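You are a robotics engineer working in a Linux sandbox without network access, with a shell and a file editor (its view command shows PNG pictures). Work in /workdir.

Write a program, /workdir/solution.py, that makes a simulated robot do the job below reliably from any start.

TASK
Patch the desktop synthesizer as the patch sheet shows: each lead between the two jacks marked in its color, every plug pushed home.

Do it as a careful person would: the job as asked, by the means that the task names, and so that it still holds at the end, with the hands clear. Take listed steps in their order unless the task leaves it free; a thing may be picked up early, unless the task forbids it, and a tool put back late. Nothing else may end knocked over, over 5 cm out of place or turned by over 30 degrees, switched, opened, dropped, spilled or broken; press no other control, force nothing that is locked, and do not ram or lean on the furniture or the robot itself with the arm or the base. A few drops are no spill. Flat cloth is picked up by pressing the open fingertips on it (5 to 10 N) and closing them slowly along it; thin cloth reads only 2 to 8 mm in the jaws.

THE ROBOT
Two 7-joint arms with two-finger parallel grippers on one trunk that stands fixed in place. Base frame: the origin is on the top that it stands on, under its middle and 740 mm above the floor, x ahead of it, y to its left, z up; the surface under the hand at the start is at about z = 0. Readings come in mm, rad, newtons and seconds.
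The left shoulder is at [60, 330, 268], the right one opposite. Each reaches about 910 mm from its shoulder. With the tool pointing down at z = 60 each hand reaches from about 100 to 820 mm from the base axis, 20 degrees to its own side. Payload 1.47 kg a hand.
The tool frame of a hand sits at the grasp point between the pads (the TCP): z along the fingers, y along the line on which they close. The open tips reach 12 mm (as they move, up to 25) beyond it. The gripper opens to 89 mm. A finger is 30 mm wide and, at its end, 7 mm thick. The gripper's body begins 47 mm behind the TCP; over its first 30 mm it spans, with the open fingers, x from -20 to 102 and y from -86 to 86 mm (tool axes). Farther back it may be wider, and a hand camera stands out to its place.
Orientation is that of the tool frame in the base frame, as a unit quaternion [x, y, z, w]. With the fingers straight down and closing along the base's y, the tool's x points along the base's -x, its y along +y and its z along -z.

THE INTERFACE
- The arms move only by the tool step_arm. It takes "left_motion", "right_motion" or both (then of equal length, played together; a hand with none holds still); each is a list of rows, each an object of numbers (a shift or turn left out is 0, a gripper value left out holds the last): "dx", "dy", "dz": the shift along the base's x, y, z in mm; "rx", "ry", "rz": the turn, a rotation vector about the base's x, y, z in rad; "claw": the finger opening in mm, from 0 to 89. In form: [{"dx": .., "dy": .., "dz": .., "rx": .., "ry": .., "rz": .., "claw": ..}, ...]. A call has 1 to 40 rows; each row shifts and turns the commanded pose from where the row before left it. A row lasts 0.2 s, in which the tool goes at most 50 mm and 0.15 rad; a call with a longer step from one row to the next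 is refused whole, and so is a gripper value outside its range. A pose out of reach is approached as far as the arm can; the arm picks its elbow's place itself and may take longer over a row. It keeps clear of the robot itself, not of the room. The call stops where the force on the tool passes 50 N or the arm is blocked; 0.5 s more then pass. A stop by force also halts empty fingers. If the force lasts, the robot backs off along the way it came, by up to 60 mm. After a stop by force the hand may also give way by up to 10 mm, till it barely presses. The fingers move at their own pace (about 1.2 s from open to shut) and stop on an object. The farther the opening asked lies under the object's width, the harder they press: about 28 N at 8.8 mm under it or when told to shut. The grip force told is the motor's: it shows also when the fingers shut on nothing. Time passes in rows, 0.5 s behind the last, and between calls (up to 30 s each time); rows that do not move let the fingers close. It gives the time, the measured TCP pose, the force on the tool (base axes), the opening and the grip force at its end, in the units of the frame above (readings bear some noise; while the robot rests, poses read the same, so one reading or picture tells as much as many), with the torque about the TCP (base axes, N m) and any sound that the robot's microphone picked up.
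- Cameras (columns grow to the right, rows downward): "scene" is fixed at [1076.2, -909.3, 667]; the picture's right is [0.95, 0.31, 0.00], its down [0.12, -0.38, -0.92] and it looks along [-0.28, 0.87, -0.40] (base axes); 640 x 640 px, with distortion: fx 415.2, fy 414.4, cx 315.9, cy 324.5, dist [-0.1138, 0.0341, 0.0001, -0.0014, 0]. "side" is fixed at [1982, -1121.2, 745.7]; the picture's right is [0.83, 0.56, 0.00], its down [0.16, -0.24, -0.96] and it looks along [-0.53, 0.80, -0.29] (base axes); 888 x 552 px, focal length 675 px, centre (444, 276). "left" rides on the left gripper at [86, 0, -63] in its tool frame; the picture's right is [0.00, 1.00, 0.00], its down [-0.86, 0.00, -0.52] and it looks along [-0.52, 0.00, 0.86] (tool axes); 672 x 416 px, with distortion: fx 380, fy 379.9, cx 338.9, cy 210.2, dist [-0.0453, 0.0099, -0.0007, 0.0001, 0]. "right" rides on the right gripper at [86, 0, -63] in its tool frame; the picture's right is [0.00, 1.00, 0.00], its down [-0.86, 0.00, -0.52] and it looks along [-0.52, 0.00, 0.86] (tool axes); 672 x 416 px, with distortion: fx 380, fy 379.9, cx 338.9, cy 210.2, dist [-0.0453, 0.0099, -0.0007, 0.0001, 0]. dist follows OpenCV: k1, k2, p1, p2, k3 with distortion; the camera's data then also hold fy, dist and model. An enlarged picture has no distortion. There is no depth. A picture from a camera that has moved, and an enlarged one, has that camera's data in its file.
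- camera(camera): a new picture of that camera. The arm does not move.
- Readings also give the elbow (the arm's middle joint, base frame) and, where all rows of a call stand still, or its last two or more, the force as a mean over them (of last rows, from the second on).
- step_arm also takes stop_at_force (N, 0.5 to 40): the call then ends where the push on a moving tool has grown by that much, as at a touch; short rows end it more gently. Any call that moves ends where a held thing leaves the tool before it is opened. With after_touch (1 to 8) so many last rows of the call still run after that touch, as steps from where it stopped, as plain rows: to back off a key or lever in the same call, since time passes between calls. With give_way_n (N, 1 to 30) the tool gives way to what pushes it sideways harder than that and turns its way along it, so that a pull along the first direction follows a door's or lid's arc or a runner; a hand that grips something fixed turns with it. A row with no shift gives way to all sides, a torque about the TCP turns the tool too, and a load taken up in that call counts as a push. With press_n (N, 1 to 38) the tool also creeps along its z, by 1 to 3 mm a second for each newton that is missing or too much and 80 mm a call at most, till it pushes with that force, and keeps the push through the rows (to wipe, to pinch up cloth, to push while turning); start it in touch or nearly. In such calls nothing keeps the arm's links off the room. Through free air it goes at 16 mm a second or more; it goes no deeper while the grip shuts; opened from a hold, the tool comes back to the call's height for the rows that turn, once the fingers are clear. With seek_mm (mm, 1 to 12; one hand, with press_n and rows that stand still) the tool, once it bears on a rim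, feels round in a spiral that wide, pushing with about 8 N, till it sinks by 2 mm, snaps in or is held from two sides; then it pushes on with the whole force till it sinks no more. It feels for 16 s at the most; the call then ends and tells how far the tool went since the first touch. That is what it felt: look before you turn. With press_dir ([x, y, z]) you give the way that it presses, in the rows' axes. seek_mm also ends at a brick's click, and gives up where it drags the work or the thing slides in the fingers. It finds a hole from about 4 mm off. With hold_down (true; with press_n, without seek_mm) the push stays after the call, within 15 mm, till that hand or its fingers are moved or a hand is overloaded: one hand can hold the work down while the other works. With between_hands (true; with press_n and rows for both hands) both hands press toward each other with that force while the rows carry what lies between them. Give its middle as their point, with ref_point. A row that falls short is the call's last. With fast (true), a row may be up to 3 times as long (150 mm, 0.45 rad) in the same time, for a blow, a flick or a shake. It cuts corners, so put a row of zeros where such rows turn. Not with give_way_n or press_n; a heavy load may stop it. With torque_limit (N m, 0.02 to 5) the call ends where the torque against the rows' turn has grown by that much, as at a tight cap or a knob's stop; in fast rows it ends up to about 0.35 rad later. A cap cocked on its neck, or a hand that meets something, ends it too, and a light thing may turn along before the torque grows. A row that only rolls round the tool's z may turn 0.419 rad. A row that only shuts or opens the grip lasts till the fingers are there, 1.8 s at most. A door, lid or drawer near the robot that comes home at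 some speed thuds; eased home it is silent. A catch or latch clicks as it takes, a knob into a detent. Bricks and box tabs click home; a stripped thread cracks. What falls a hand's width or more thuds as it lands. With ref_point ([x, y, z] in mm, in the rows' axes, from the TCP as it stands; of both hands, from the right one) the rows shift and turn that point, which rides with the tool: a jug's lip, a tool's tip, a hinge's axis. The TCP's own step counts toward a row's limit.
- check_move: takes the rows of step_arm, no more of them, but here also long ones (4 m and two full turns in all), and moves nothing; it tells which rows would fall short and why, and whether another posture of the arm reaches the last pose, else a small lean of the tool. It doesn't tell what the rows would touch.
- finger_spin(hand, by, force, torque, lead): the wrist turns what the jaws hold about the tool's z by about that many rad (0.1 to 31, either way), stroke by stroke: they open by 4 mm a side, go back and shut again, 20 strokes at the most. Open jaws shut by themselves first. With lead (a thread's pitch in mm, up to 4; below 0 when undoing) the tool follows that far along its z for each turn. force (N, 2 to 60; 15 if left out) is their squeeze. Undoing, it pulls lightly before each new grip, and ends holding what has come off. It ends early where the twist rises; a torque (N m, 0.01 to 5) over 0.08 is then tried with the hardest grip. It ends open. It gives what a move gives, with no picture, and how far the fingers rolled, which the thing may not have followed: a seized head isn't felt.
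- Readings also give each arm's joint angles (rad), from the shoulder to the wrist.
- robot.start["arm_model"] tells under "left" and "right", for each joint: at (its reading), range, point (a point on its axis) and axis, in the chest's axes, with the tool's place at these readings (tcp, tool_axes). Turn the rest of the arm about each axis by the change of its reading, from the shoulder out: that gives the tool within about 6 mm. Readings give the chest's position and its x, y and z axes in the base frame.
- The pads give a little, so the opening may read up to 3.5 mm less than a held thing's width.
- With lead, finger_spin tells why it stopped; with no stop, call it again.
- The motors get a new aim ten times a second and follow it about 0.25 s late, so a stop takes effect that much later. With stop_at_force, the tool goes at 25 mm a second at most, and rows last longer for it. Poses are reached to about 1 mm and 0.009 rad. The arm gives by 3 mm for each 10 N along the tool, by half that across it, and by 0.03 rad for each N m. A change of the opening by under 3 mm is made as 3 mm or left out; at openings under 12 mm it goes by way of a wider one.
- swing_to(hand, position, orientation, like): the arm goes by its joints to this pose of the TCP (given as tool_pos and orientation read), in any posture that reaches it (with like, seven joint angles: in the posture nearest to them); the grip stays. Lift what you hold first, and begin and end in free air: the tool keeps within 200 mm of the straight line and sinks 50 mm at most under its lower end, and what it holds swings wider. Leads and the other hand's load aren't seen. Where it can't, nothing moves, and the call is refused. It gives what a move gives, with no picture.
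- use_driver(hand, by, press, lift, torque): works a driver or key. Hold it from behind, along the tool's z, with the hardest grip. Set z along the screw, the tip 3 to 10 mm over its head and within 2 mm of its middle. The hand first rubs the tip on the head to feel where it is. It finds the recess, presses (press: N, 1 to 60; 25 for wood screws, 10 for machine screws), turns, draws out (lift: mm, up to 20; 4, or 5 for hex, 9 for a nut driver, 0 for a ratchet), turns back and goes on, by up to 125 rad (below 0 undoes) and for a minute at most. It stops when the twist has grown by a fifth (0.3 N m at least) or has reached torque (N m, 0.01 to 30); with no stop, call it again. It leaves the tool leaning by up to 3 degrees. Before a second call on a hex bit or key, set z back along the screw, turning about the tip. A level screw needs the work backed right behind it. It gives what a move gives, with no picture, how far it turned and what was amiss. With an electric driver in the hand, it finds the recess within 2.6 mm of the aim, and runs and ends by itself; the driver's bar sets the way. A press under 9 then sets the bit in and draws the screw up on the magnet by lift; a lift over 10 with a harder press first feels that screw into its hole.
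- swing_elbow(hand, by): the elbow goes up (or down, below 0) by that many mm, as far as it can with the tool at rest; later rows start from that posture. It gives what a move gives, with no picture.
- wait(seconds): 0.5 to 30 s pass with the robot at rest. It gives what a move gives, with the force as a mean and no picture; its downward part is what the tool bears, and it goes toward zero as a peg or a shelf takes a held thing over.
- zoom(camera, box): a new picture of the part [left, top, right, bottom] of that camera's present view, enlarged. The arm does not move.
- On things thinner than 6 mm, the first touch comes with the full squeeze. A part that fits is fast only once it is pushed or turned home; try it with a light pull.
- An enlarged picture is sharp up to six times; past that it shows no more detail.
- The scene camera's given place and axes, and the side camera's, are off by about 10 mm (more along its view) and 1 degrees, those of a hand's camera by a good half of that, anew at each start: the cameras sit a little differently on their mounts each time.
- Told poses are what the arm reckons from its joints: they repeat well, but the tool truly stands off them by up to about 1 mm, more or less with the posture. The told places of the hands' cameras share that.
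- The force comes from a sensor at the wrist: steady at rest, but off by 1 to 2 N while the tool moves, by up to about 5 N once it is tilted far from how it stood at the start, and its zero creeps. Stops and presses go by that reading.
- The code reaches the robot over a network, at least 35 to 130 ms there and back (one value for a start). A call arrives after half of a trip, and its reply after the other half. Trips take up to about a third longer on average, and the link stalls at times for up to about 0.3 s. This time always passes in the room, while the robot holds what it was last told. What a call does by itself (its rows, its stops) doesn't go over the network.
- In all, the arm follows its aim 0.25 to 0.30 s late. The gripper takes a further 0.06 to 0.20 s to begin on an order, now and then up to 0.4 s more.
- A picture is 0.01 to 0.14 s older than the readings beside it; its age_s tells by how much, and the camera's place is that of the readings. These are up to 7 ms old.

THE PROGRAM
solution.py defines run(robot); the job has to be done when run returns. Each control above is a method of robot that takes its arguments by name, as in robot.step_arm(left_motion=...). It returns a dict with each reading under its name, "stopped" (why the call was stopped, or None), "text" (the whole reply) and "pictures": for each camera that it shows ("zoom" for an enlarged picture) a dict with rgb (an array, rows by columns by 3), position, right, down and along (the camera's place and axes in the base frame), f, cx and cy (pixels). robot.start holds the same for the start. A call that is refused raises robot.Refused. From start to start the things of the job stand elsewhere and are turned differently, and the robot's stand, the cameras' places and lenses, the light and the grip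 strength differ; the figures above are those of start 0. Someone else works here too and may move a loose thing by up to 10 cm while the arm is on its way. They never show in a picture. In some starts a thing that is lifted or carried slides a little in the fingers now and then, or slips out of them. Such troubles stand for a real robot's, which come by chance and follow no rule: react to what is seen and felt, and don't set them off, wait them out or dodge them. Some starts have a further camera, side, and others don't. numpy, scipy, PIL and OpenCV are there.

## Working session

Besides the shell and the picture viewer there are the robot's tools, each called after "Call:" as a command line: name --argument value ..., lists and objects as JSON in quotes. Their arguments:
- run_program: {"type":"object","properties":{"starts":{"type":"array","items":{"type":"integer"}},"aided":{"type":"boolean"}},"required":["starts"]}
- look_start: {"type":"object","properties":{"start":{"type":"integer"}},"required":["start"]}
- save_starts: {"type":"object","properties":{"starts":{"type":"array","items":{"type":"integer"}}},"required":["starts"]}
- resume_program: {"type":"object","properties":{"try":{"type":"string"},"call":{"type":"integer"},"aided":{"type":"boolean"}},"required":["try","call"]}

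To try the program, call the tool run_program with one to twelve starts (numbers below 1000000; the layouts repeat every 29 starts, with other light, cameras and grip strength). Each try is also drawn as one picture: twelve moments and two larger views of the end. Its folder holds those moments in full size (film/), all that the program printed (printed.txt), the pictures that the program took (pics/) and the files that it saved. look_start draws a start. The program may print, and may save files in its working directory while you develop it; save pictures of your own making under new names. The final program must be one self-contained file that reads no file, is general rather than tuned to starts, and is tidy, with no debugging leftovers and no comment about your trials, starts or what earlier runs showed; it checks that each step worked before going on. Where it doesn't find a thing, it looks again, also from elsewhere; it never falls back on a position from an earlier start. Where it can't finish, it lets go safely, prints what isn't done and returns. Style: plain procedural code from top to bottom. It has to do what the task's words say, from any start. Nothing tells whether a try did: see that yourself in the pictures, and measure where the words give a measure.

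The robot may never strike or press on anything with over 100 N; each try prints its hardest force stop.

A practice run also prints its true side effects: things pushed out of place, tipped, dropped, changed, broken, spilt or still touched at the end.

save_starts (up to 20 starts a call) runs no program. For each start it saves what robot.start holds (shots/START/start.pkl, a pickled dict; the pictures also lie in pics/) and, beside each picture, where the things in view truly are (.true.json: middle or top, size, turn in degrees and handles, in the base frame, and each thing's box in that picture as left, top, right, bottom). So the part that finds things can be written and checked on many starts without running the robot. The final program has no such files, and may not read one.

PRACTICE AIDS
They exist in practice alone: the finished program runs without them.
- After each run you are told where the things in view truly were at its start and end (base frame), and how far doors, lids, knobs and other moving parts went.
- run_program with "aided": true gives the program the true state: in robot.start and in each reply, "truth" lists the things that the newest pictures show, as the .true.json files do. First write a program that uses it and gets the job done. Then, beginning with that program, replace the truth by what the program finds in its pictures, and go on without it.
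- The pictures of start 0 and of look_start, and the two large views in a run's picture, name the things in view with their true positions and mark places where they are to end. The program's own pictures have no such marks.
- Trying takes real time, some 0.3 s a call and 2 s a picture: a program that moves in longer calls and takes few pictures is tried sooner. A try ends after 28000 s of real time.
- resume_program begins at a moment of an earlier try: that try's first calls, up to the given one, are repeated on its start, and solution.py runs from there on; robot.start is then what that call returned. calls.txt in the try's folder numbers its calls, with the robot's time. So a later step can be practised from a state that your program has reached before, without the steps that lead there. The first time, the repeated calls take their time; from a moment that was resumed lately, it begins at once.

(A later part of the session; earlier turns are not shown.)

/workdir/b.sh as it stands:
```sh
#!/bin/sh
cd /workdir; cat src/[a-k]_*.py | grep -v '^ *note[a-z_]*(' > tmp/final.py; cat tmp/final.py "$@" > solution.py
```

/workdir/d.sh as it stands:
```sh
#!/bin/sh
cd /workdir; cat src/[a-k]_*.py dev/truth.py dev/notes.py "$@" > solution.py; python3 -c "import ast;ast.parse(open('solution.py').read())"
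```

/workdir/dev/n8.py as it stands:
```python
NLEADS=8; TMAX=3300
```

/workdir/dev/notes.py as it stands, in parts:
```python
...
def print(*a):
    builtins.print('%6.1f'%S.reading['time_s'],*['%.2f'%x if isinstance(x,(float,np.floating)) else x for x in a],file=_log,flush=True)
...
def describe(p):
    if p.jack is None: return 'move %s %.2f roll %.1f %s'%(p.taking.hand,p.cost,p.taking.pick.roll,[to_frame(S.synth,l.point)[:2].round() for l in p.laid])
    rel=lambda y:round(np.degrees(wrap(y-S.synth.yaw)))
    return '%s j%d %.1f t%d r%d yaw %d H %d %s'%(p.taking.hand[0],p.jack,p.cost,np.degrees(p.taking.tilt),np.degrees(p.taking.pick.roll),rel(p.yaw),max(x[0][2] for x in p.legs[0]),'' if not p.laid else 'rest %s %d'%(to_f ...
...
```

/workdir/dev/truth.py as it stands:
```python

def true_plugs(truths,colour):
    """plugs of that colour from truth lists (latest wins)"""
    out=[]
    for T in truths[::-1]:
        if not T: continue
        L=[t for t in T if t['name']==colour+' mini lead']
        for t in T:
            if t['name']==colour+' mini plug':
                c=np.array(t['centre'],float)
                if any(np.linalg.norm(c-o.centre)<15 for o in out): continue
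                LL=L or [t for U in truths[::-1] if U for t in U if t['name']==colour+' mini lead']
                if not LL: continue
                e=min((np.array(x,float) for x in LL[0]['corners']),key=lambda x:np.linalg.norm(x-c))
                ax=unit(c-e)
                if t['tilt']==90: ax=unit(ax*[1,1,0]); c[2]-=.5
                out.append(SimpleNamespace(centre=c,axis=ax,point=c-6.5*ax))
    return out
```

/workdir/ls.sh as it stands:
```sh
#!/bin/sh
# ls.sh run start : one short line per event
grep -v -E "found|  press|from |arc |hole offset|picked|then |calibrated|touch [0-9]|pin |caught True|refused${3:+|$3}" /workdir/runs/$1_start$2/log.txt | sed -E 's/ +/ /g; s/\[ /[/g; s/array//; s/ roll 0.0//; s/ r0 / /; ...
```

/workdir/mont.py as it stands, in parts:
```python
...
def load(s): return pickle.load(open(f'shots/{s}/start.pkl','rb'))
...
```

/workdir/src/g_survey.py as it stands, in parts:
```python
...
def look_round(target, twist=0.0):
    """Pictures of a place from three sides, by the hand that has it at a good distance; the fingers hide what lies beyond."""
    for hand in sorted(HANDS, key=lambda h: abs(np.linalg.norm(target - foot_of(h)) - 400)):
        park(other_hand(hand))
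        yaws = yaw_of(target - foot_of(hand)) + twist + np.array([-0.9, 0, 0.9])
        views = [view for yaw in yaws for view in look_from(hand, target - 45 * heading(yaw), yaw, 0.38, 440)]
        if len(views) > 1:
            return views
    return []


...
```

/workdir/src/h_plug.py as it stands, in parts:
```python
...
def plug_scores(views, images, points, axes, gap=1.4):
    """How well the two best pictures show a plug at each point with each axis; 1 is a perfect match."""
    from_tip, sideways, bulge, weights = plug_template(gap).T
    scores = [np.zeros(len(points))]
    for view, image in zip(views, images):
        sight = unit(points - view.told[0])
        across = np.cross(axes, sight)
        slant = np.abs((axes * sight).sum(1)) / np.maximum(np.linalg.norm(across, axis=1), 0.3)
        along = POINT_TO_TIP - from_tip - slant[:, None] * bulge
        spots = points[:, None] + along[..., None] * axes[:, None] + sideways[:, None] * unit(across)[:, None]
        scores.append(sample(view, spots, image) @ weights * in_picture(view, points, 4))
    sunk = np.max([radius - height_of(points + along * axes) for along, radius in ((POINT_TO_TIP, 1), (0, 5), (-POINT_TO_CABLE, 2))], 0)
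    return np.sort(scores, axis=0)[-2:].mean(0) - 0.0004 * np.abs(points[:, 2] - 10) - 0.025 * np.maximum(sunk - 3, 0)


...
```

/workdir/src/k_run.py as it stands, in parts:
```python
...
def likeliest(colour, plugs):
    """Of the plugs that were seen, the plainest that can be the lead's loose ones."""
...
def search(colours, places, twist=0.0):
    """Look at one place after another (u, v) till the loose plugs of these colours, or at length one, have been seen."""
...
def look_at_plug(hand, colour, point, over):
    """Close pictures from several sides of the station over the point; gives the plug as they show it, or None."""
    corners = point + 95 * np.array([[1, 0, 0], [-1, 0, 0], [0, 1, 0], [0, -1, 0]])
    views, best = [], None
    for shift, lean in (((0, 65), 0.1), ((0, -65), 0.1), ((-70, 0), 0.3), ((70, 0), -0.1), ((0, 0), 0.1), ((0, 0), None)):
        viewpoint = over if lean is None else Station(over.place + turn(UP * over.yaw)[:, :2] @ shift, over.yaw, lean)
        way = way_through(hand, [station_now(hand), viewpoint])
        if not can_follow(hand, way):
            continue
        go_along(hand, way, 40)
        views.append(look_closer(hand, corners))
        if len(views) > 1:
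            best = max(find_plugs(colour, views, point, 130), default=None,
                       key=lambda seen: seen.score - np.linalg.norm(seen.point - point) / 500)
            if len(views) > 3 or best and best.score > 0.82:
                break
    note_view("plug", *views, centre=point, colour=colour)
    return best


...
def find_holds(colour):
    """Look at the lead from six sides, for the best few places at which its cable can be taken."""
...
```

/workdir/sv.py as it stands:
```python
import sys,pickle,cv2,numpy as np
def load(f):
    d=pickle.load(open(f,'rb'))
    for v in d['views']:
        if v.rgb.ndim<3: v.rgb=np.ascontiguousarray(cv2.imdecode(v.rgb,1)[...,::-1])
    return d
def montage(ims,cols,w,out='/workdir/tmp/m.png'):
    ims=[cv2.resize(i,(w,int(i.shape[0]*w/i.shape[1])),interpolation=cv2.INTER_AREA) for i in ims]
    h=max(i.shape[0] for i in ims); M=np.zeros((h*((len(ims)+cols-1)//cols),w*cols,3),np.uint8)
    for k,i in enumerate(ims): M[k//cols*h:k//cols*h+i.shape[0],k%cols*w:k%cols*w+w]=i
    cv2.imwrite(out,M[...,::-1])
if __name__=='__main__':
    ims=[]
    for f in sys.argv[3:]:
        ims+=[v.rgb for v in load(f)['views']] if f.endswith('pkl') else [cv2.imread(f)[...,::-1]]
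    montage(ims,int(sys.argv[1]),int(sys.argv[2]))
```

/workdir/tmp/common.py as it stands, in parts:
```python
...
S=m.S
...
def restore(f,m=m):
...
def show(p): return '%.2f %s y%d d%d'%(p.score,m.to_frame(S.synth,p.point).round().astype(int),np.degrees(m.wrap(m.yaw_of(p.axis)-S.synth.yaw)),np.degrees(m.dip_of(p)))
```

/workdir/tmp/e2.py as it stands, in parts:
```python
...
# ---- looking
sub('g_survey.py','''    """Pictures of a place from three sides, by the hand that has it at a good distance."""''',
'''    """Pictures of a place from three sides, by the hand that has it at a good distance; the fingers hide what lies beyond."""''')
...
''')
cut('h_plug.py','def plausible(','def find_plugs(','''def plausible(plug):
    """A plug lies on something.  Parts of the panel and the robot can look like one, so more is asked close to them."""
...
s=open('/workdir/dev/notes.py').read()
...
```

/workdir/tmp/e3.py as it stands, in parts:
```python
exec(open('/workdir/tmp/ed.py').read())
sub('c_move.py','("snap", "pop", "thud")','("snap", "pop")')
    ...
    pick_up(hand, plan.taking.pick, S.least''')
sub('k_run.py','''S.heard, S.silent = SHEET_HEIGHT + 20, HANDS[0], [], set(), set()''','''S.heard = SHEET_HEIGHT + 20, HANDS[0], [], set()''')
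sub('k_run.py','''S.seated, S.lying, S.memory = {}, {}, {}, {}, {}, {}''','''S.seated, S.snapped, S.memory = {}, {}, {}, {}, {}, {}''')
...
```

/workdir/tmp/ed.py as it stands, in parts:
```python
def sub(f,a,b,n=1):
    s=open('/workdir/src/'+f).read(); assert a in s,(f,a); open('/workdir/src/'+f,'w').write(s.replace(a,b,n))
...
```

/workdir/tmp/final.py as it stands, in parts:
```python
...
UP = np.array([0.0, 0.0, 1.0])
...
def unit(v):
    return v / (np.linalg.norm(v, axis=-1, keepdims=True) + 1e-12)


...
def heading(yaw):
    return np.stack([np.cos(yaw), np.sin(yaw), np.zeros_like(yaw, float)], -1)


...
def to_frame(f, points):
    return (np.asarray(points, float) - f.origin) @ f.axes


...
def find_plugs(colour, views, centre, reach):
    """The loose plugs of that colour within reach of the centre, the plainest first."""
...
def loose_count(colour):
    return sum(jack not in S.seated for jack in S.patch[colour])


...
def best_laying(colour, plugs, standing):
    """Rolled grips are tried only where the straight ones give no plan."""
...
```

```bash
cd /workdir; awk '$1>600 && $1<700' runs/031_start298/log.txt | grep -v "arc \|press" | cut -c1-160 | head; cat > tmp/w6.py <<'EOF'
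from common import *
for f in sorted(glob.glob('runs/031_start*/views/*_plug.pkl')):
    d=pickle.load(open(f,'rb')); V=d['views']
    if len(V)!=2: continue
    log=[l for l in open(os.path.dirname(f)+'/../log.txt') if ' seen ' in l and abs(float(l.split()[0])-int(f[-13:-9]))<1.1]
    if not log: continue
    yaw=np.radians(int(re.search(r'yaw (-?\d+)',log[0]).group(1)))+d['synth'].yaw
    b=V[1].told[0]-V[0].told[0]; s=np.linalg.norm(np.cross(b,m.heading(yaw)))
    if s<80: print(f[14:17],f[-13:-9],'base %d of %d'%(s,np.linalg.norm(b)),log[0][8:90].strip())
EOF
python3 tmp/w6.py
```

```text
 611.1   caught True sunk 4.22
 612.5     rock 0.56 [0.2 1.  4.2]
 616.2   sideways [-5.5  6.1 -1.6]
 616.2   from 16.86
 631.4   == blue 3 real 1217 cpu 68
 631.4   plan blue l j11 0.8 t55 r0 yaw -140 H 135 
 655.4   seen 0.95 [ -26.4 -174.7  -41.2] yaw 171 dip 26 off 37 err [-0.9 -0.  -0. ] 9 deg
 655.4   plan blue l j11 2.5 t66 r0 yaw -180 H 135 
 669.3   picked  F [-0.6 -0.3 -0.2] w11.2
 685.4   hole offset [ 0.2 -0.   0. ] 1
291 0814 base 62 of 64 seen 0.95 [ -59.9 -178.6  -42.3] yaw -164 dip 16 off 15 err [-0.8  0.  -0.9] 2 de
291 0945 base 52 of 66 seen 0.88 [ -44.9 -168.6  -43. ] yaw -128 dip 15 off 18 err [-0.   0.3 -3.1] 3 de
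291 1125 base 8 of 45 seen 0.97 [-321.  -212.1  -37.5] yaw -96 dip 7 off 1
291 1363 base 64 of 110 seen 0.96 [ 311.9 -234.1  -34.6] yaw -95 dip -3 off 2
291 1555 base 53 of 109 seen 0.96 [  15.9 -140.8  -38.6] yaw 124 dip 22 off 1
291 1770 base 30 of 111 seen 0.97 [-275.5 -172.3  -42.1] yaw -171 dip 13 off 9 err [ 0.   0.1 -0.1] 4 deg
292 1484 base 65 of 112 seen 0.95 [372.1  27.2 -33.7] yaw 85 dip -7 off 3 err [-0.3  0.5  2.8] 7 deg
292 1591 base 71 of 110 seen 0.97 [342.4  32.  -33.1] yaw 16 dip 15 off 21 err [-0.9 -0.8  0.4] 1 deg
293 0498 base 30 of 112 seen 0.93 [-114.5 -168.8  -39.9] yaw -171 dip 20 off 5
293 0622 base 64 of 112 seen 0.93 [ 390.7 -219.6  -36.4] yaw -87 dip -2 off 2 err [-1.2 -0.1  0.1] 2 deg
293 0755 base 19 of 111 seen 0.96 [ -15.5 -206.   -42. ] yaw -168 dip -15 off 27 err [-1.7  0.1  1.1] 23
293 0934 base 6 of 61 seen 0.97 [-260.5 -251.8  -36.8] yaw -89 dip 9 off 5
293 1164 base 66 of 111 seen 0.96 [ 358.2 -220.9  -36.3] yaw -86 dip -6 off 5
293 1423 base 52 of 109 seen 0.95 [  36.  -170.8  -34.5] yaw 169 dip 32 off 0
293 1483 base 14 of 24 seen 0.97 [-324.4 -252.4  -35.2] yaw -89 dip 9 off 4 err [-0.2 -1.9  1.3] 9 deg
293 2214 base 68 of 111 seen 0.97 [-184.8 -158.7  -39.9] yaw -114 dip 21 off 1 err [-0.9  0.2  0.1] 3 deg
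293 2273 base 77 of 111 seen 0.96 [-187.8 -158.9  -37.7] yaw -112 dip 27 off 3 err [-0.9 -0.2  0.5] 2 deg
293 2474 base 26 of 113 seen 0.98 [  -5.6 -188.4  -41.3] yaw -93 dip 16 off 13 err [-0.7 -0.4 -0.1] 0 deg
293 2696 base 77 of 111 seen 0.98 [  -2.3 -170.3  -43.9] yaw -37 dip 8 off 13 err [-1.1 -0.7 -1. ] 1 deg
293 2897 base 33 of 46 seen 0.94 [  22.9 -196.7  -36.2] yaw -161 dip 44 off 1
294 0415 base 38 of 109 seen 0.98 [ -12.6 -174.9  -41.6] yaw -15 dip 17 off 11 err [-1.2  0.6 -0.2] 3 deg
294 0938 base 24 of 109 seen 0.95 [ -13.2 -193.4  -42.6] yaw -24 dip -8 off 27 err [-1.3  1.1  0.7] 14 de
294 0999 base 29 of 70 seen 0.92 [ 86.7 -37.6   4.6] yaw 23 dip 3 off 9 err [-0.7  0.3 -0.9] 3 deg
294 1606 base 63 of 111 seen 0.99 [ -53.5 -200.6  -43.2] yaw -123 dip 10 off 14
294 1909 base 47 of 111 seen 0.95 [   7.9 -145.6  -42.4] yaw -50 dip 20 off 49
294 2144 base 78 of 112 seen 0.95 [ -56.2 -196.9  -41.4] yaw -142 dip 19 off 15 err [-1.  -0.7 -0.2] 3 de
294 2237 base 9 of 43 seen 0.98 [ 291.4 -182.1  -36. ] yaw -82 dip 5 off 0
294 2351 base 46 of 129 seen 0.87 [ 39.9 -94.7 -28.6] yaw -61 dip 51 off 63
295 0211 base 65 of 113 seen 0.96 [-321.1   61.8  -33.6] yaw 91 dip -3 off 2 err [ 0.3 -0.4  2.9] 3 deg
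295 0550 base 68 of 111 seen 0.88 [-384.5   59.9  -36.6] yaw 91 dip 0 off 3 err [-0.1 -0.7 -0.1] 1 deg
298 0655 base 14 of 109 seen 0.95 [ -26.4 -174.7  -41.2] yaw 171 dip 26 off 37 err [-0.9 -0.  -0. ] 9 deg
298 0799 base 36 of 110 seen 0.86 [ -21.8 -174.1  -39.5] yaw -143 dip 30 off 5 err [-0.2  0.7 -1. ] 8 deg
298 0885 base 55 of 64 seen 0.93 [  -1.  -152.8  -39.8] yaw -112 dip 17 off 29 err [-0.   0.4  0.1] 1 de
298 1087 base 9 of 40 seen 0.96 [-275.8 -218.2  -38.7] yaw -83 dip 9 off 3
298 1724 base 72 of 112 seen 0.92 [-155.5 -139.6  -40. ] yaw -136 dip 22 off 11 err [-0.1  0.3 -0.3] 1 de
298 2208 base 67 of 128 seen 0.83 [-268.    67.   -31.6] yaw -152 dip 15 off 66 err [-1.6  0.5  2. ] 4 de
298 2412 base 49 of 112 seen 0.97 [-325.8 -137.7  -32.7] yaw -130 dip 14 off 16 err [-1.5  0.3  1.1] 3 de
300 1186 base 64 of 111 seen 0.93 [346.   56.8 -34. ] yaw 82 dip -9 off 4
300 2029 base 75 of 130 seen 0.85 [ 173.4 -142.7  -43.4] yaw -74 dip 0 off 99
302 0418 base 41 of 112 seen 0.98 [ -10.7 -177.3  -41.3] yaw -15 dip 17 off 14 err [ 0.9 -1.   0.3] 5 deg
302 0552 base 68 of 111 seen 0.96 [-380.3 -253.4  -35.3] yaw -86 dip -9 off 2 err [-1.1 -0.6  1.2] 9 deg
302 0945 base 72 of 110 seen 0.96 [ 137.3 -145.1  -40.1] yaw -44 dip 19 off 17 err [ 1.  -0.9  1.1] 3 deg
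302 1431 base 58 of 112 seen 0.99 [ -53.2 -199.4  -40.5] yaw -125 dip 16 off 12
302 1927 base 60 of 112 seen 0.95 [ -70.1 -173.2  -41.4] yaw -141 dip 17 off 12 err [-0.5 -0.9 -0.3] 1 de
302 2017 base 14 of 92 seen 0.96 [ 281.2 -199.7  -34.8] yaw -85 dip -14 off 4
303 0206 base 18 of 18 seen 0.90 [ 245.8 -239.7  -41.9] yaw -99 dip 14 off 15
303 0682 base 40 of 113 seen 0.95 [ -60.5 -176.5  -42.5] yaw -166 dip 18 off 13 err [ 0.5 -0.5 -0.9] 6 de
303 1400 base 23 of 112 seen 0.96 [-277.7 -170.   -40.8] yaw -175 dip 24 off 6 err [ 0.4 -0.2  0.8] 12 de
303 1512 base 65 of 110 seen 0.94 [ 278.8 -244.4  -34.8] yaw -95 dip -7 off 2 err [-0.8 -0.5  1.7] 7 deg
303 1686 base 19 of 111 seen 0.98 [-279.5 -171.7  -41. ] yaw -167 dip 21 off 13 err [ 0.8 -0.5  0.1] 5 de
303 2136 base 70 of 112 seen 0.96 [-251.7 -156.3  -40.4] yaw -122 dip 19 off 0 err [ 0.6 -0.1 -0.2] 3 deg
307 0223 base 67 of 111 seen 0.95 [-317.4   29.2  -35. ] yaw 96 dip -8 off 0 err [-0.6 -1.1  1.5] 8 deg
307 0540 base 72 of 130 seen 0.90 [36.8  3.9  8.6] yaw -49 dip -2 off 46 err [-0.7  1.   3.1] 2 deg
307 1475 base 74 of 113 seen 0.95 [-154.3 -208.1  -42.4] yaw -136 dip 14 off 14
307 1725 base 75 of 110 seen 0.97 [325.9  52.5 -34.3] yaw 22 dip 7 off 16 err [-0.6  0.2  1. ] 2 deg
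307 2023 base 61 of 130 seen 0.90 [248.2 -80.5 -34.5] yaw -82 dip 35 off 54
312 0628 base 63 of 110 seen 0.94 [311.  110.8 -34.7] yaw 95 dip -10 off 2 err [-0.3  0.   1.8] 10 deg
312 1731 base 62 of 110 seen 0.85 [279.2 108.9 -33.4] yaw 95 dip -7 off 3
```

```bash
cd /workdir; cat > tmp/e4.py <<'EOF'
exec(open('/workdir/tmp/ed.py').read())
sub('k_run.py','''            if len(views) > 3 or best and best.score > 0.82:
                break
''','''            from_both_sides = best is None or np.ptp([view.told[0] @ unit(np.cross(best.axis, UP)) for view in views]) > 60
            if from_both_sides and (len(views) > 3 or best and best.score > 0.82):
                break
''')
sub('h_plug.py','''    """How well the two best pictures show a plug at each point with each axis; 1 is a perfect match."""''',
'''    """How well the pictures, mainly the best two, show a plug at each point with each axis; 1 is a perfect match."""''')
sub('h_plug.py','''    return np.sort(scores, axis=0)[-2:].mean(0) - 0.0004''','''    shares = np.array([0.44, 0.44, 0.12])[:len(views)]
    match = shares @ np.sort(scores, axis=0)[::-1][:len(shares)] / shares.sum()
    return match - 0.0004''')
sub('h_plug.py','''    scores = [np.zeros(len(points))]
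''','''    scores = []
''')
EOF
python3 tmp/e4.py; cat /tmp/bash_jobs.1000/fbe09d61bd8b/stdout | tail -50
```

```text
913:def find_plugs(colour, views, centre, reach, least):
1843:            for plug in find_plugs(colour, views, target, 290, 0.6):
1861:            best = max(filter(plausible, find_plugs(colour, views, point, 130, 0.62)), default=None,
```

```bash
cd /workdir; python3 tmp/mkres.py runs/031_start300/views/1426_plug.pkl dev/b300.py && ./d.sh dev/n8.py dev/few.py dev/fast.py dev/res.py; cat dev/few.py dev/fast.py
```

```text
341744
_lead_order=lead_order
class Enough(Exception): pass
_patch_lead=patch_lead
def patch_lead(colour):
    if lead_order().index(colour)>=NLEADS or S.reading['time_s']>TMAX: raise Enough()
    _patch_lead(colour)
_approach=approach
def approach(colour):
    if S.reading['time_s']>TMAX: raise Enough()
    return _approach(colour)
TRUTH_HELD=False
```

Call:
resume_program --try "031_start300" --call 829 --aided true

```text
start 300: the program ran to its end; ended at 2013 s after 328 calls; force stops 0; side effects: none; picture: runs/032_start300/film.png
truly, at the start (base frame, mm): red mini lead middle [481.0, -289.0, 11.0]; red mini plug middle [634.0, -287.0, 14.0], turned -92.0 degrees; red mini plug middle [327.0, -290.0, 14.0], turned 88.0 degrees; orange mini lead middle [481.0, -353.0, 11.0]; orange mini plug middle [635.0, -351.0, 14.0], turned -92.0 degrees; orange mini plug middle [328.0, -354.0, 14.0], turned 88.0 degrees; yellow mini lead middle [485.0, 334.0, 11.0]; yellow mini plug middle [638.0, 334.0, 14.0], turned -92.0 degrees; yellow mini plug middle [332.0, 334.0, 14.0], turned 88.0 degrees; green mini lead middle [481.0, -321.0, 11.0]; green mini plug middle [635.0, -319.0, 14.0], turned -92.0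 degrees; green mini plug middle [328.0, -322.0, 14.0], turned 88.0 degrees; blue mini lead middle [485.0, 398.0, 11.0]; blue mini plug middle [638.0, 398.0, 14.0], turned -92.0 degrees; blue mini plug middle [332.0, 398.0, 14.0], turned 88.0 degrees; purple mini lead middle [481.0, -257.0, 11.0]
truly, at the end (base frame, mm): red mini lead middle [478.0, -102.0, 91.0]; red mini plug middle [517.0, -162.0, 57.0], turned 74.0 degrees; red mini plug middle [447.0, -116.0, 57.0], turned -67.0 degrees; orange mini lead middle [473.0, -119.0, 127.0]; orange mini plug middle [441.0, -62.0, 57.0], turned -63.0 degrees; orange mini plug middle [511.0, -108.0, 57.0], turned 140.0 degrees; yellow mini lead middle [438.0, -70.0, 121.0]; yellow mini plug middle [434.0, -9.0, 58.0], turned 72.0 degrees; yellow mini plug middle [476.0, -90.0, 57.0], turned -139.0 degrees; green mini lead middle [460.0, -22.0, 135.0]; green mini plug middle [504.0, -54.0, 57.0], turned 178.0 degrees; green mini plug middle [427.0, 45.0, 57.0], turned -67.0 degrees; blue mini lead middle [485.0, 398.0, 11.0]; blue mini plug middle [639.0, 398.0, 14.0], turned -91.0 degrees; blue mini plug middle [331.0, 398.0, 14.0], turned 89.0 degrees; purple mini lead middle [441.0, 60.0, 132.0]
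```

```bash
cd /workdir; head -12 runs/032_start300/log.txt | cut -c1-520; echo; ./ls.sh 032 300 'rock|sideways' | tail -n +9; cat /tmp/bash_jobs.1000/fbe09d61bd8b/stdout | tail -n +4 | head -52
```

```text
1475.7   check 10 ll short: row 6, 7 (row 6: joint 1 at its end (1 is at the shoulder); short by 27.0 mm and 0.07 rad; another posture of the arm reaches the last pose)
1475.7   joints [ 29.  -7. -20.  10.  -7.  17.  -7.] model False True
1475.7   36
1484.3   time_s: 1484.3 | left_tool_pos: [370.7, 696.2, 343.8] | left_orientation: [0.892, 0.44, 0.038, 0.092] | left_wrist_force: [0.1, 0.1, 0.3] | left_ft_torque: [0.03, 0.03, 0.0] | left_grip_width: 19.2 | left_grip_force: 0.0 | left_joint angles: [0.792, -0.112, -1.686, 1.7, 0.091, 1.436, 0.01] | left_elbow: [70.0, 394.0, 559.1] | right_tool_pos: [526.0, 5.8, 238.5] | right_orientation: [0.779, 0.619, -0.078, 0.062] | right_wrist_force: [-0.1,
1484.3   joints [ 306. -108. -157.  124. -113.  192.  -16.] [75.3] [-39.5 -83.4 164. ]
1486.0   time_s: 1486.0 | left_tool_pos: [370.7, 696.2, 343.8] | left_orientation: [0.892, 0.44, 0.038, 0.092] | left_wrist_force: [0.0, 0.1, 0.3] | left_ft_torque: [0.03, 0.02, 0.0] | left_grip_width: 19.2 | left_grip_force: 0.0 | left_joint angles: [0.791, -0.112, -1.686, 1.7, 0.091, 1.436, 0.01] | left_elbow: [70.0, 394.0, 559.1] | right_tool_pos: [526.5, 6.3, 238.0] | right_orientation: [0.779, 0.619, -0.077, 0.061] | right_wrist_force: [-0.2,
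1486.0   joints [ 306. -107. -158.  124. -113.  192.  -16.] [-39.  -84.  163.5]
1487.6   time_s: 1487.6 | left_tool_pos: [370.6, 696.3, 343.8] | left_orientation: [0.892, 0.44, 0.038, 0.092] | left_wrist_force: [0.1, 0.1, 0.3] | left_ft_torque: [0.03, 0.03, 0.0] | left_grip_width: 19.2 | left_grip_force: 0.0 | left_joint angles: [0.791, -0.112, -1.686, 1.7, 0.091, 1.436, 0.01] | left_elbow: [70.0, 394.0, 559.1] | right_tool_pos: [525.9, 5.9, 238.9] | right_orientation: [0.78, 0.618, -0.076, 0.064] | right_wrist_force: [0.0, 0
1487.6   joints [ 306. -107. -158.  124. -113.  192.  -16.] [-39.5 -83.5 164.4]
1487.6   == leg 10 real 2110 cpu 1
1509.3   SOUND ['heard: thud']
1511.9   == down 10 real 2150 cpu 13

1487 joints [306 -107 -158 124 -113 192 -16] [-39 -83 164]
1487 == leg 10
1509 SOUND ['heard: thud']
1511 == down 10
1567 purple r j12 3 t41 r-10 yaw 60 H 345 rest [-170 -164 -41] -150
1591 seen 0.87 [-192 -96 -29] yaw -98 dip 53 off 0 
1686 == purple 11
1686 purple r j13 0 t55 yaw 20 H 215 
1704 ! the purple plug is not where it was
1704 == fail_purple 11
1788 purple l j13 1 t55 yaw 0 H 215 
1803 seen 0.88 [-62 -161 -42] yaw 161 dip -14 off 2 
1803 purple move right 2.41 [([-170., -164])]
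1856 == purple 11
1856 purple l j13 1 t55 yaw 0 H 217 
1878 seen 0.94 [-131 -168 -41] yaw -179 dip -19 off 39 
1878 purple move left 3.63 [([202., -164])]
1924 == purple 11
1924 purple l j13 0 t55 yaw 0 H 202 
1933 seen 0.93 [196 -166 -40] yaw -24 dip 15 off 6 
2013 == purple 12
291 0291_search white old 0.61 [ 248 -221  -32] y-83 d25 new 0.90 [277  64 -36] y84 d0
292 0167_search white old 0.73 [ 38 -24   0] y160 d51 new 0.76 [277  38 -36] y83 d-2
292 0194_search red old 0.62 [-329 -208  -35] y108 d27 new None
292 0194_search red old 0.55 [ -11 -332   62] y-159 d70 new None
292 0194_search white old 0.73 [124 -56  -1] y56 d62 new 0.89 [ 243 -252  -34] y-95 d0
292 0194_search white old 0.73 [124   8  -1] y65 d55 new 0.89 [ 243 -252  -34] y-95 d0
293 0174_search white old 0.72 [ 72 -55   3] y-173 d49 new 0.85 [282  68 -33] y92 d-1
293 0174_search white old 0.72 [ 40 -23   2] y178 d53 new 0.85 [282  68 -33] y92 d-1
295 0129_search white extra 0.70 [-203   67    3] y161 d30
295 0182_search white old 0.78 [ 93 -23  -1] y58 d51 new 0.85 [ 287 -206  -34] y-85 d1
295 0182_search white old 0.77 [125 -55  -2] y-132 d-51 new 0.85 [ 287 -206  -34] y-85 d1
295 0182_search white old 0.76 [70  8  0] y66 d49 new 0.85 [ 287 -206  -34] y-85 d1
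295 0182_search white old 0.76 [ 71 -55  -2] y59 d54 new 0.85 [ 287 -206  -34] y-85 d1
298 0165_search white old 0.72 [67  7 -4] y166 d52 new 0.90 [285  64 -38] y87 d-1
300 0138_search red old 0.65 [-269 -247  -46] y-45 d71 new 0.90 [-338 -150  -35] y-95 d0
300 0138_search red old 0.63 [-317 -240  -45] y-68 d77 new 0.90 [-338 -150  -35] y-95 d0
300 0138_search red old 0.63 [-230 -243   19] y-33 d63 new 0.90 [-338 -150  -35] y-95 d0
300 0138_search red old 0.61 [-220 -252  -44] y-33 d64 new 0.90 [-338 -150  -35] y-95 d0
300 0138_search red old 0.57 [-171 -258  -44] y-28 d60 new 0.90 [-338 -150  -35] y-95 d0
300 0170_search white old 0.59 [283  68 -41] y82 d3 new 0.90 [ 246 -227  -39] y-97 d0
300 0195_search red old 0.86 [-339 -148  -38] y-87 d-13 new None
300 0195_search red old 0.56 [-123 -309   74] y-152 d61 new None
300 0195_search green old 0.59 [-372 -146  -39] y-126 d25 new None
300 0195_search pink old 0.79 [ 311 -233  -37] y-91 d10 new 0.85 [ 311 -233  -36] y-107 d-13
300 0195_search blue old 0.71 [ 349 -236  -45] y-67 d26 new 0.70 [ 346 -236  -41] y-73 d20
300 0195_search blue extra 0.70 [ 346 -236  -41] y-73 d20
300 0195_search white old 0.75 [ 94 -23  -2] y55 d53 new 0.84 [ 249 -226  -38] y-93 d4
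300 0195_search white old 0.75 [71  8 -1] y61 d52 new 0.84 [ 249 -226  -38] y-93 d4
300 0195_search white old 0.74 [ 72 -55  -3] y55 d56 new 0.84 [ 249 -226  -38] y-93 d4
300 0195_search white old 0.72 [125 -56  -1] y45 d53 new 0.84 [ 249 -226  -38] y-93 d4
302 0219_search yellow old 0.77 [ 315 -199  -36] y-84 d0 new 0.79 [ 316 -199  -36] y-65 d18
302 0219_search pink old 0.80 [ 345 -196  -34] y-83 d0 new 0.73 [ 340 -195  -29] y-112 d-25
302 0219_search pink extra 0.73 [ 340 -195  -29] y-112 d-25
303 0172_search white old 0.62 [ 247 -241  -33] y75 d-21 new 0.82 [ 247 -242  -35] y-99 d10
307 0143_search white old 0.65 [-167   93  -42] y27 d37 new None
307 0171_search red old 0.56 [ 622 -135  -46] y25 d44 new None
307 0171_search white old 0.73 [ 38 -23  -1] y158 d55 new 0.94 [ 294 -171  -36] y-82 d-1
307 0199_search red old 0.93 [-286 -260  -38] y-84 d0 new None
307 0199_search yellow old 0.83 [ 325 -167  -35] y-87 d-7 new 0.78 [ 327 -166  -37] y-55 d26
307 0199_search white old 0.75 [-124  -23    0] y128 d51 new 0.86 [ 294 -171  -35] y-85 d-3
307 0199_search white old 0.73 [125   9   0] y64 d57 new 0.86 [ 294 -171  -35] y-85 d-3
307 0199_search white old 0.73 [ 39 -22  -3] y88 d60 new 0.86 [ 294 -171  -35] y-85 d-3
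312 0129_search orange old 0.57 [-365  102  -36] y90 d5 new 0.88 [-361 -191  -35] y-89 d0
312 0129_search white old 0.72 [-92   9  -1] y45 d58 new None
312 0180_search red old 0.72 [ 39 -66  -2] y3 d1 new 0.89 [-297 -190  -36] y-88 d-1
312 0180_search yellow old 0.85 [ 334 -181  -36] y-79 d5 new 0.77 [ 332 -181  -34] y-59 d23
312 0180_search green old 0.85 [-327 -190  -34] y-75 d-18 new 0.87 [-328 -190  -35] y-89 d0
312 0180_search white old 0.75 [ 92 -25   0] y58 d52 new 0.82 [ 300 -184  -33] y-84 d1
312 0180_search white old 0.74 [70  7  1] y65 d51 new 0.82 [ 300 -184  -33] y-84 d1
275 [[0.04, 0.16, 0.71], [-0.0, 0.0, 0.01], [0.72, 0.85, 0.91]] [709.0020177364349, 392.7304639816284]
298 s/0655_plug blue old 0.95 [ -27 -175  -41] y171 d30 new 0.95 [ -26 -175  -41] y171 d-11
127 [[0.02, 0.07, 0.38], [-0.0, 0.0, 0.0], [0.83, 0.93, 0.97]] [111.3415253162384, 82.69061660766602]
```

```bash
cd /workdir; awk '$1>1487 && $1<1570' runs/032_start300/log.txt | cut -c1-160; grep -n " 14[89][0-9]\.\| 15[01][0-9]\." runs/032_start300/calls.txt | tail -12 | tr '\n' ';'; python3 sv.py 3 520 runs/032_start300/s1487* runs/032_start300/s151* runs/032_start300/s17*
```

```text
1487.6   time_s: 1487.6 | left_tool_pos: [370.6, 696.3, 343.8] | left_orientation: [0.892, 0.44, 0.038, 0.092] | left_wrist_force: [0.1, 0.1, 0.3] | left_ft_tor
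1487.6   joints [ 306. -107. -158.  124. -113.  192.  -16.] [-39.5 -83.5 164.4]
1487.6   == leg 10 real 2110 cpu 1
1509.3   SOUND ['heard: thud']
1511.9   == down 10 real 2150 cpu 13
1538.6   found purple
1553.1   found purple
1567.9   found purple 0.67 [-192  -95  -29] y-99 d53
1567.9   plan purple r j12 3.4 t41 r-10 yaw 60 H 345 rest [-170 -164  -41] -150
833:833 1487.6 s step_arm;834:834 1487.7 s zoom;835:835 1506.8 s step_arm;836:836 1509.3 s step_arm;837:837 1510.9 s step_arm;838:838 1511.9 s step_arm;839:839 1512.0 s zoom;840:840 1514.0 s swing_to;841:841 1515.2 s swing_to;842:842 1516.4 s swing_to;843:843 1517.6 s swing_to;844:844 1518.8 s swing_to;
```

View /workdir/tmp/m.png

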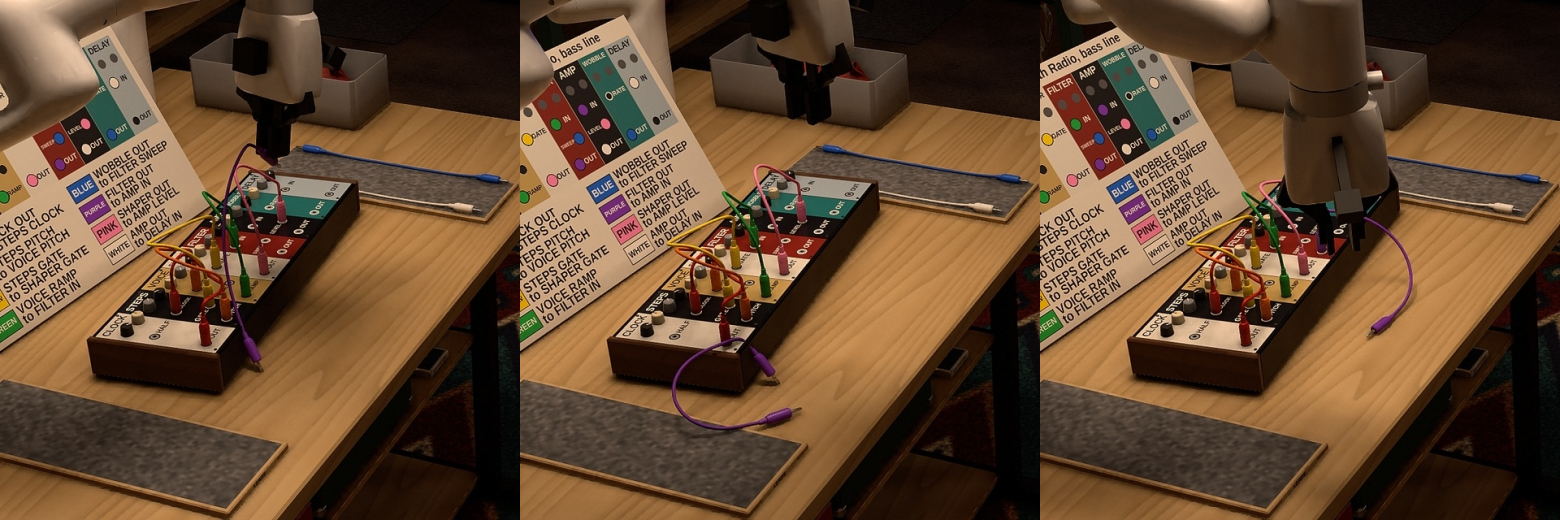

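```bash
cd /workdir; ./b.sh dev/truth.py; cat tmp/w1.py; python3 tmp/w1.py purple runs/032_start300/views/1567_search.pkl runs/032_start300/views/1538_search.pkl
```

```text
from common import *
ims=[]
for f in sys.argv[2:]:
    d=restore(f)
    for v in d['views'][:3]:
        L=m.likeness(v,sys.argv[1],v.f/(1.1*v.told[0][2]))
        ims.append(np.concatenate([v.rgb,np.repeat((255*np.clip(L,0,1)).astype(np.uint8)[...,None],3,2)],0))
montage(ims,3,640)
```

View /workdir/tmp/m.png

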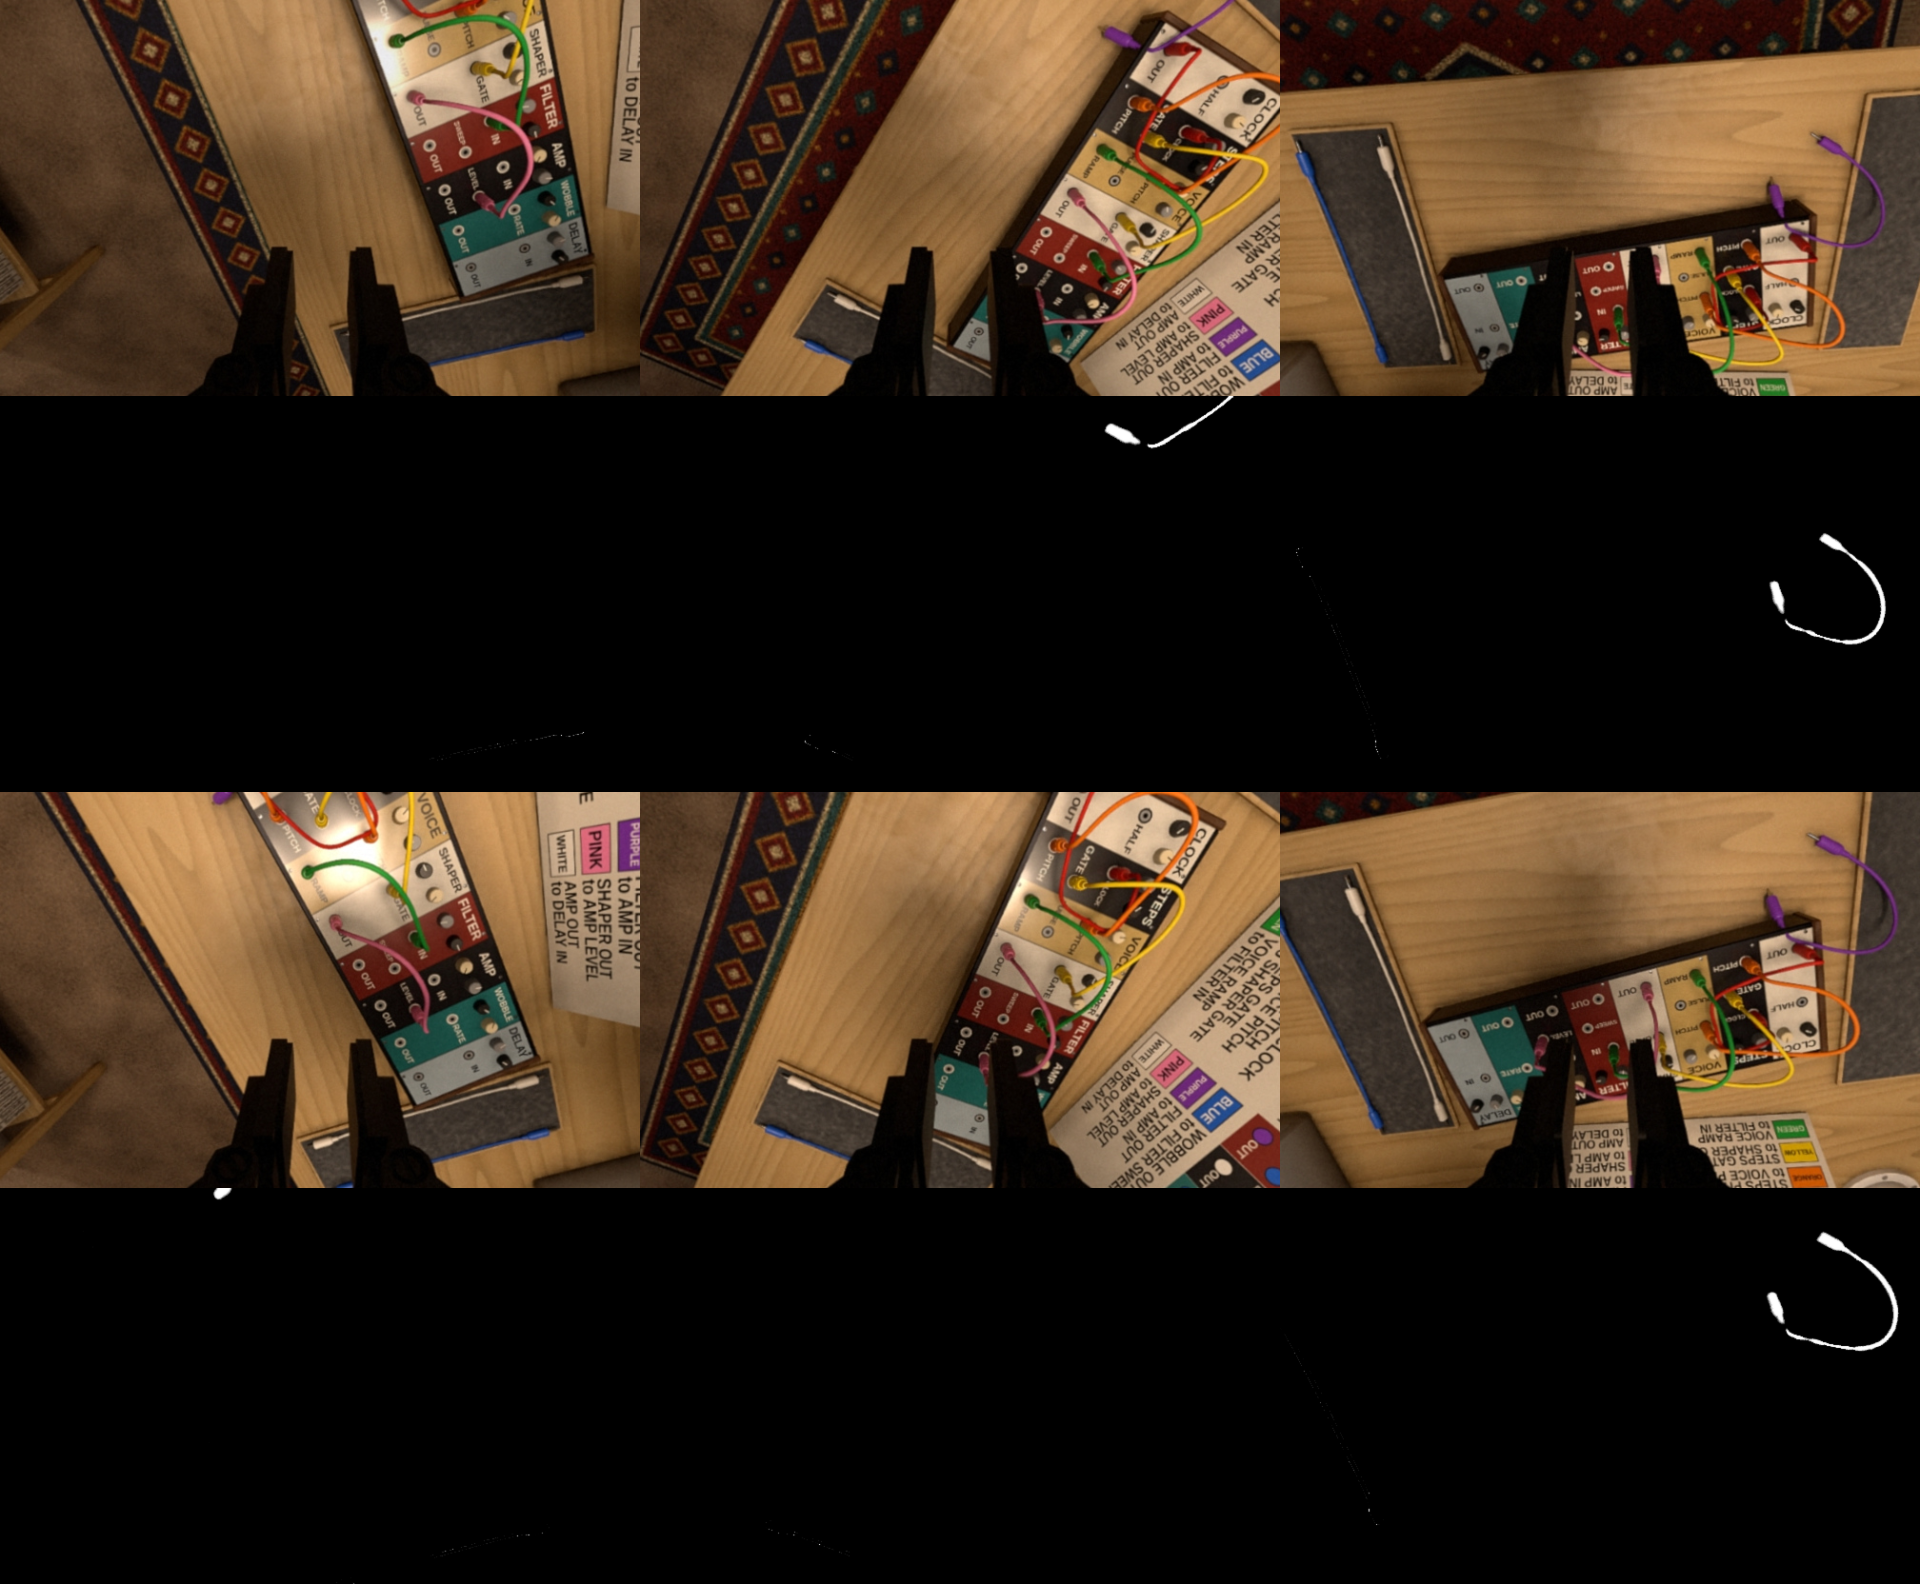

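```bash
cd /workdir; python3 - <<'EOF'
exec(open('/workdir/tmp/ed.py').read())
sub('g_survey.py','target - 45 * heading(yaw), yaw, 0.38, 440)','target - 30 * heading(yaw), yaw, 0.32, 465)')
EOF
./b.sh dev/truth.py; cat > tmp/c2.py <<'EOF'
from common import *
m.note=print
for f,c in zip(sys.argv[1::2],sys.argv[2::2]):
    d=restore(f); V=d['views']; S.hand='right'
    S.lying[c]=m.likeliest(c,m.find_plugs(c,V,d['centre'],290)) if 'centre' in d else S.lying[c]
    m.look_round=lambda t,tw:V if tw<0 else []
    for h in m.HANDS: S.reading[h+'_joint angles']=m.PARKED
    t=time.time()
    try: H=m.find_holds(c)
    except m.Setback as e: print(f,e); continue
    print(f[5:],c,m.loose_count(c),[show(p) for p in S.lying[c]],'holds',*["%d %s" % (h.beyond, m.to_frame(S.synth, h.point).round()) for h in H],'%.0fs'%(time.time()-t))
    p=m.best_laying(c,H,None); print('  ',p and (p.taking.plug.beyond,m.describe(p),max(s.place[2] for s in p.legs[0]).round(),m.to_frame(S.synth,p.mark.place).round()),'%.0fs'%(time.time()-t))
EOF
ls runs/031_start{293,294,303}/views | grep search | tr '\n' ' '; python3 tmp/c2.py runs/032_start300/views/1567_search.pkl purple runs/032_start300/views/17[0-9]*_search.pkl purple 2>&1 | head -20
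```

```text
0144_search.pkl 0174_search.pkl 1351_search.pkl 1409_search.pkl 1599_search.pkl 1614_search.pkl 1656_search.pkl 1704_search.pkl 1716_search.pkl 1739_search.pkl 2013_search.pkl 2029_search.pkl 2040_search.pkl 2065_search.pkl 2083_search.pkl 2125_search.pkl 2141_search.pkl 2180_search.pkl 2194_search.pkl 2879_search.pkl 2980_search.pkl 3042_search.pkl 3061_search.pkl 3087_search.pkl 3114_search.pkl 3130_search.pkl 3168_search.pkl 3183_search.pkl 3197_search.pkl 3220_search.pkl 3282_search.pkl 3315_search.pkl 3334_search.pkl 3361_search.pkl 3377_search.pkl 3417_search.pkl 3432_search.pkl 3446_search.pkl 0147_search.pkl 0172_search.pkl 0205_search.pkl 0693_search.pkl 2398_search.pkl 2414_search.pkl 2429_search.pkl 2453_search.pkl 2511_search.pkl 2529_search.pkl 2548_search.pkl 0143_search.pkl 0172_search.pkl 0496_search.pkl 0512_search.pkl 2101_search.pkl 2126_search.pkl 2577_search.pkl 2594_search.pkl 2621_search.pkl 2648_search.pkl 2671_search.pkl 2693_search.pkl 2709_search.pkl 2737_search.pkl 2759_search.pkl 2792_search.pkl 2809_search.pkl 2836_search.pkl 2875_search.pkl 3033_search.pkl 3049_search.pkl 3077_search.pkl 3102_search.pkl 3126_search.pkl 3143_search.pkl 3161_search.pkl 3177_search.pkl 3203_search.pkl 3224_search.pkl 3247_search.pkl 3264_search.pkl 3286_search.pkl 3302_search.pkl 3320_search.pkl 032_start300/views/1567_search.pkl purple 2 ['0.66 [-192  -95  -30] y-98 d53'] holds 1s
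   None 1s
Traceback (most recent call last):
  File "/workdir/tmp/c2.py", line 5, in <module>
    S.lying[c]=m.likeliest(c,m.find_plugs(c,V,d['centre'],290)) if 'centre' in d else S.lying[c]
                             ~~~~~~~~~~~~^^^^^^^^^^^^^^^^^^^^^
  File "/workdir/solution.py", line 944, in find_plugs
    images = [likeness(view, colour, size) for view, size in zip(views, sizes)]
              ~~~~~~~~^^^^^^^^^^^^^^^^^^^^
  File "/workdir/solution.py", line 852, in likeness
    image = S.colour_table[view.hand][colour][rgb[..., 0], rgb[..., 1], rgb[..., 2]]
            ~~~~~~~~~~~~~~~~~~~~~~~~~^^^^^^^^
KeyError: 'runs/032_start300/views/1767_search.pkl'
```

```bash
cd /workdir; python3 tmp/c2.py runs/032_start300/views/1767_search.pkl purple runs/031_start293/views/1599_search.pkl green runs/031_start293/views/1704_search.pkl green runs/031_start303/views/0496_search.pkl white runs/031_start303/views/0512_search.pkl white runs/031_start294/views/2398_search.pkl white runs/031_start294/views/2414_search.pkl white 2>&1 | cut -c1-260
```

```text
032_start300/views/1767_search.pkl purple 1 ['0.62 [ -63 -163  -44] y160 d-5'] holds 2s
   None 2s
031_start293/views/1599_search.pkl green 2 ['0.79 [-17  26   6] y6 d-15'] holds 40 [-156. -163.  -37.] 54 [-64.   8.   6.] 72 [-141. -138.  -24.] 86 [-80. -20.   6.] 104 [-129. -110.  -15.] 1s
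   (np.float64(54.0), 'move left 6.58 roll 0.0 [array([-353.,  127.])]', np.float64(148.0), array([-326.,   70.,  -24.])) 24s
runs/031_start293/views/1704_search.pkl the green lead is not to be seen
031_start303/views/0496_search.pkl white 1 [] holds 40 [-111.  -60.    6.] 72 [-84. -76.   6.] 104 [-55. -90.   7.] 136 [ -27. -100.   18.] 168 [   1. -105.   34.] 1s
   (np.float64(40.0), 'move left 4.15 roll 0.0 [array([-116., -164.])]', np.float64(138.0), array([ -91., -149.,  -17.])) 8s
031_start303/views/0512_search.pkl white 1 [] holds 48 [-95. -69.   6.] 128 [ -30. -100.    9.] 160 [  -5. -104.   28.] 1s
   (np.float64(48.0), 'move left 4.30 roll -0.0 [array([-116., -164.])]', np.float64(144.0), array([ -84., -145.,  -13.])) 7s
031_start294/views/2398_search.pkl white 1 [] holds 1s
   None 1s
031_start294/views/2414_search.pkl white 1 [] holds 88 [119. -95. 130.] 128 [140. -74. 105.] 1s
   None 8s
```

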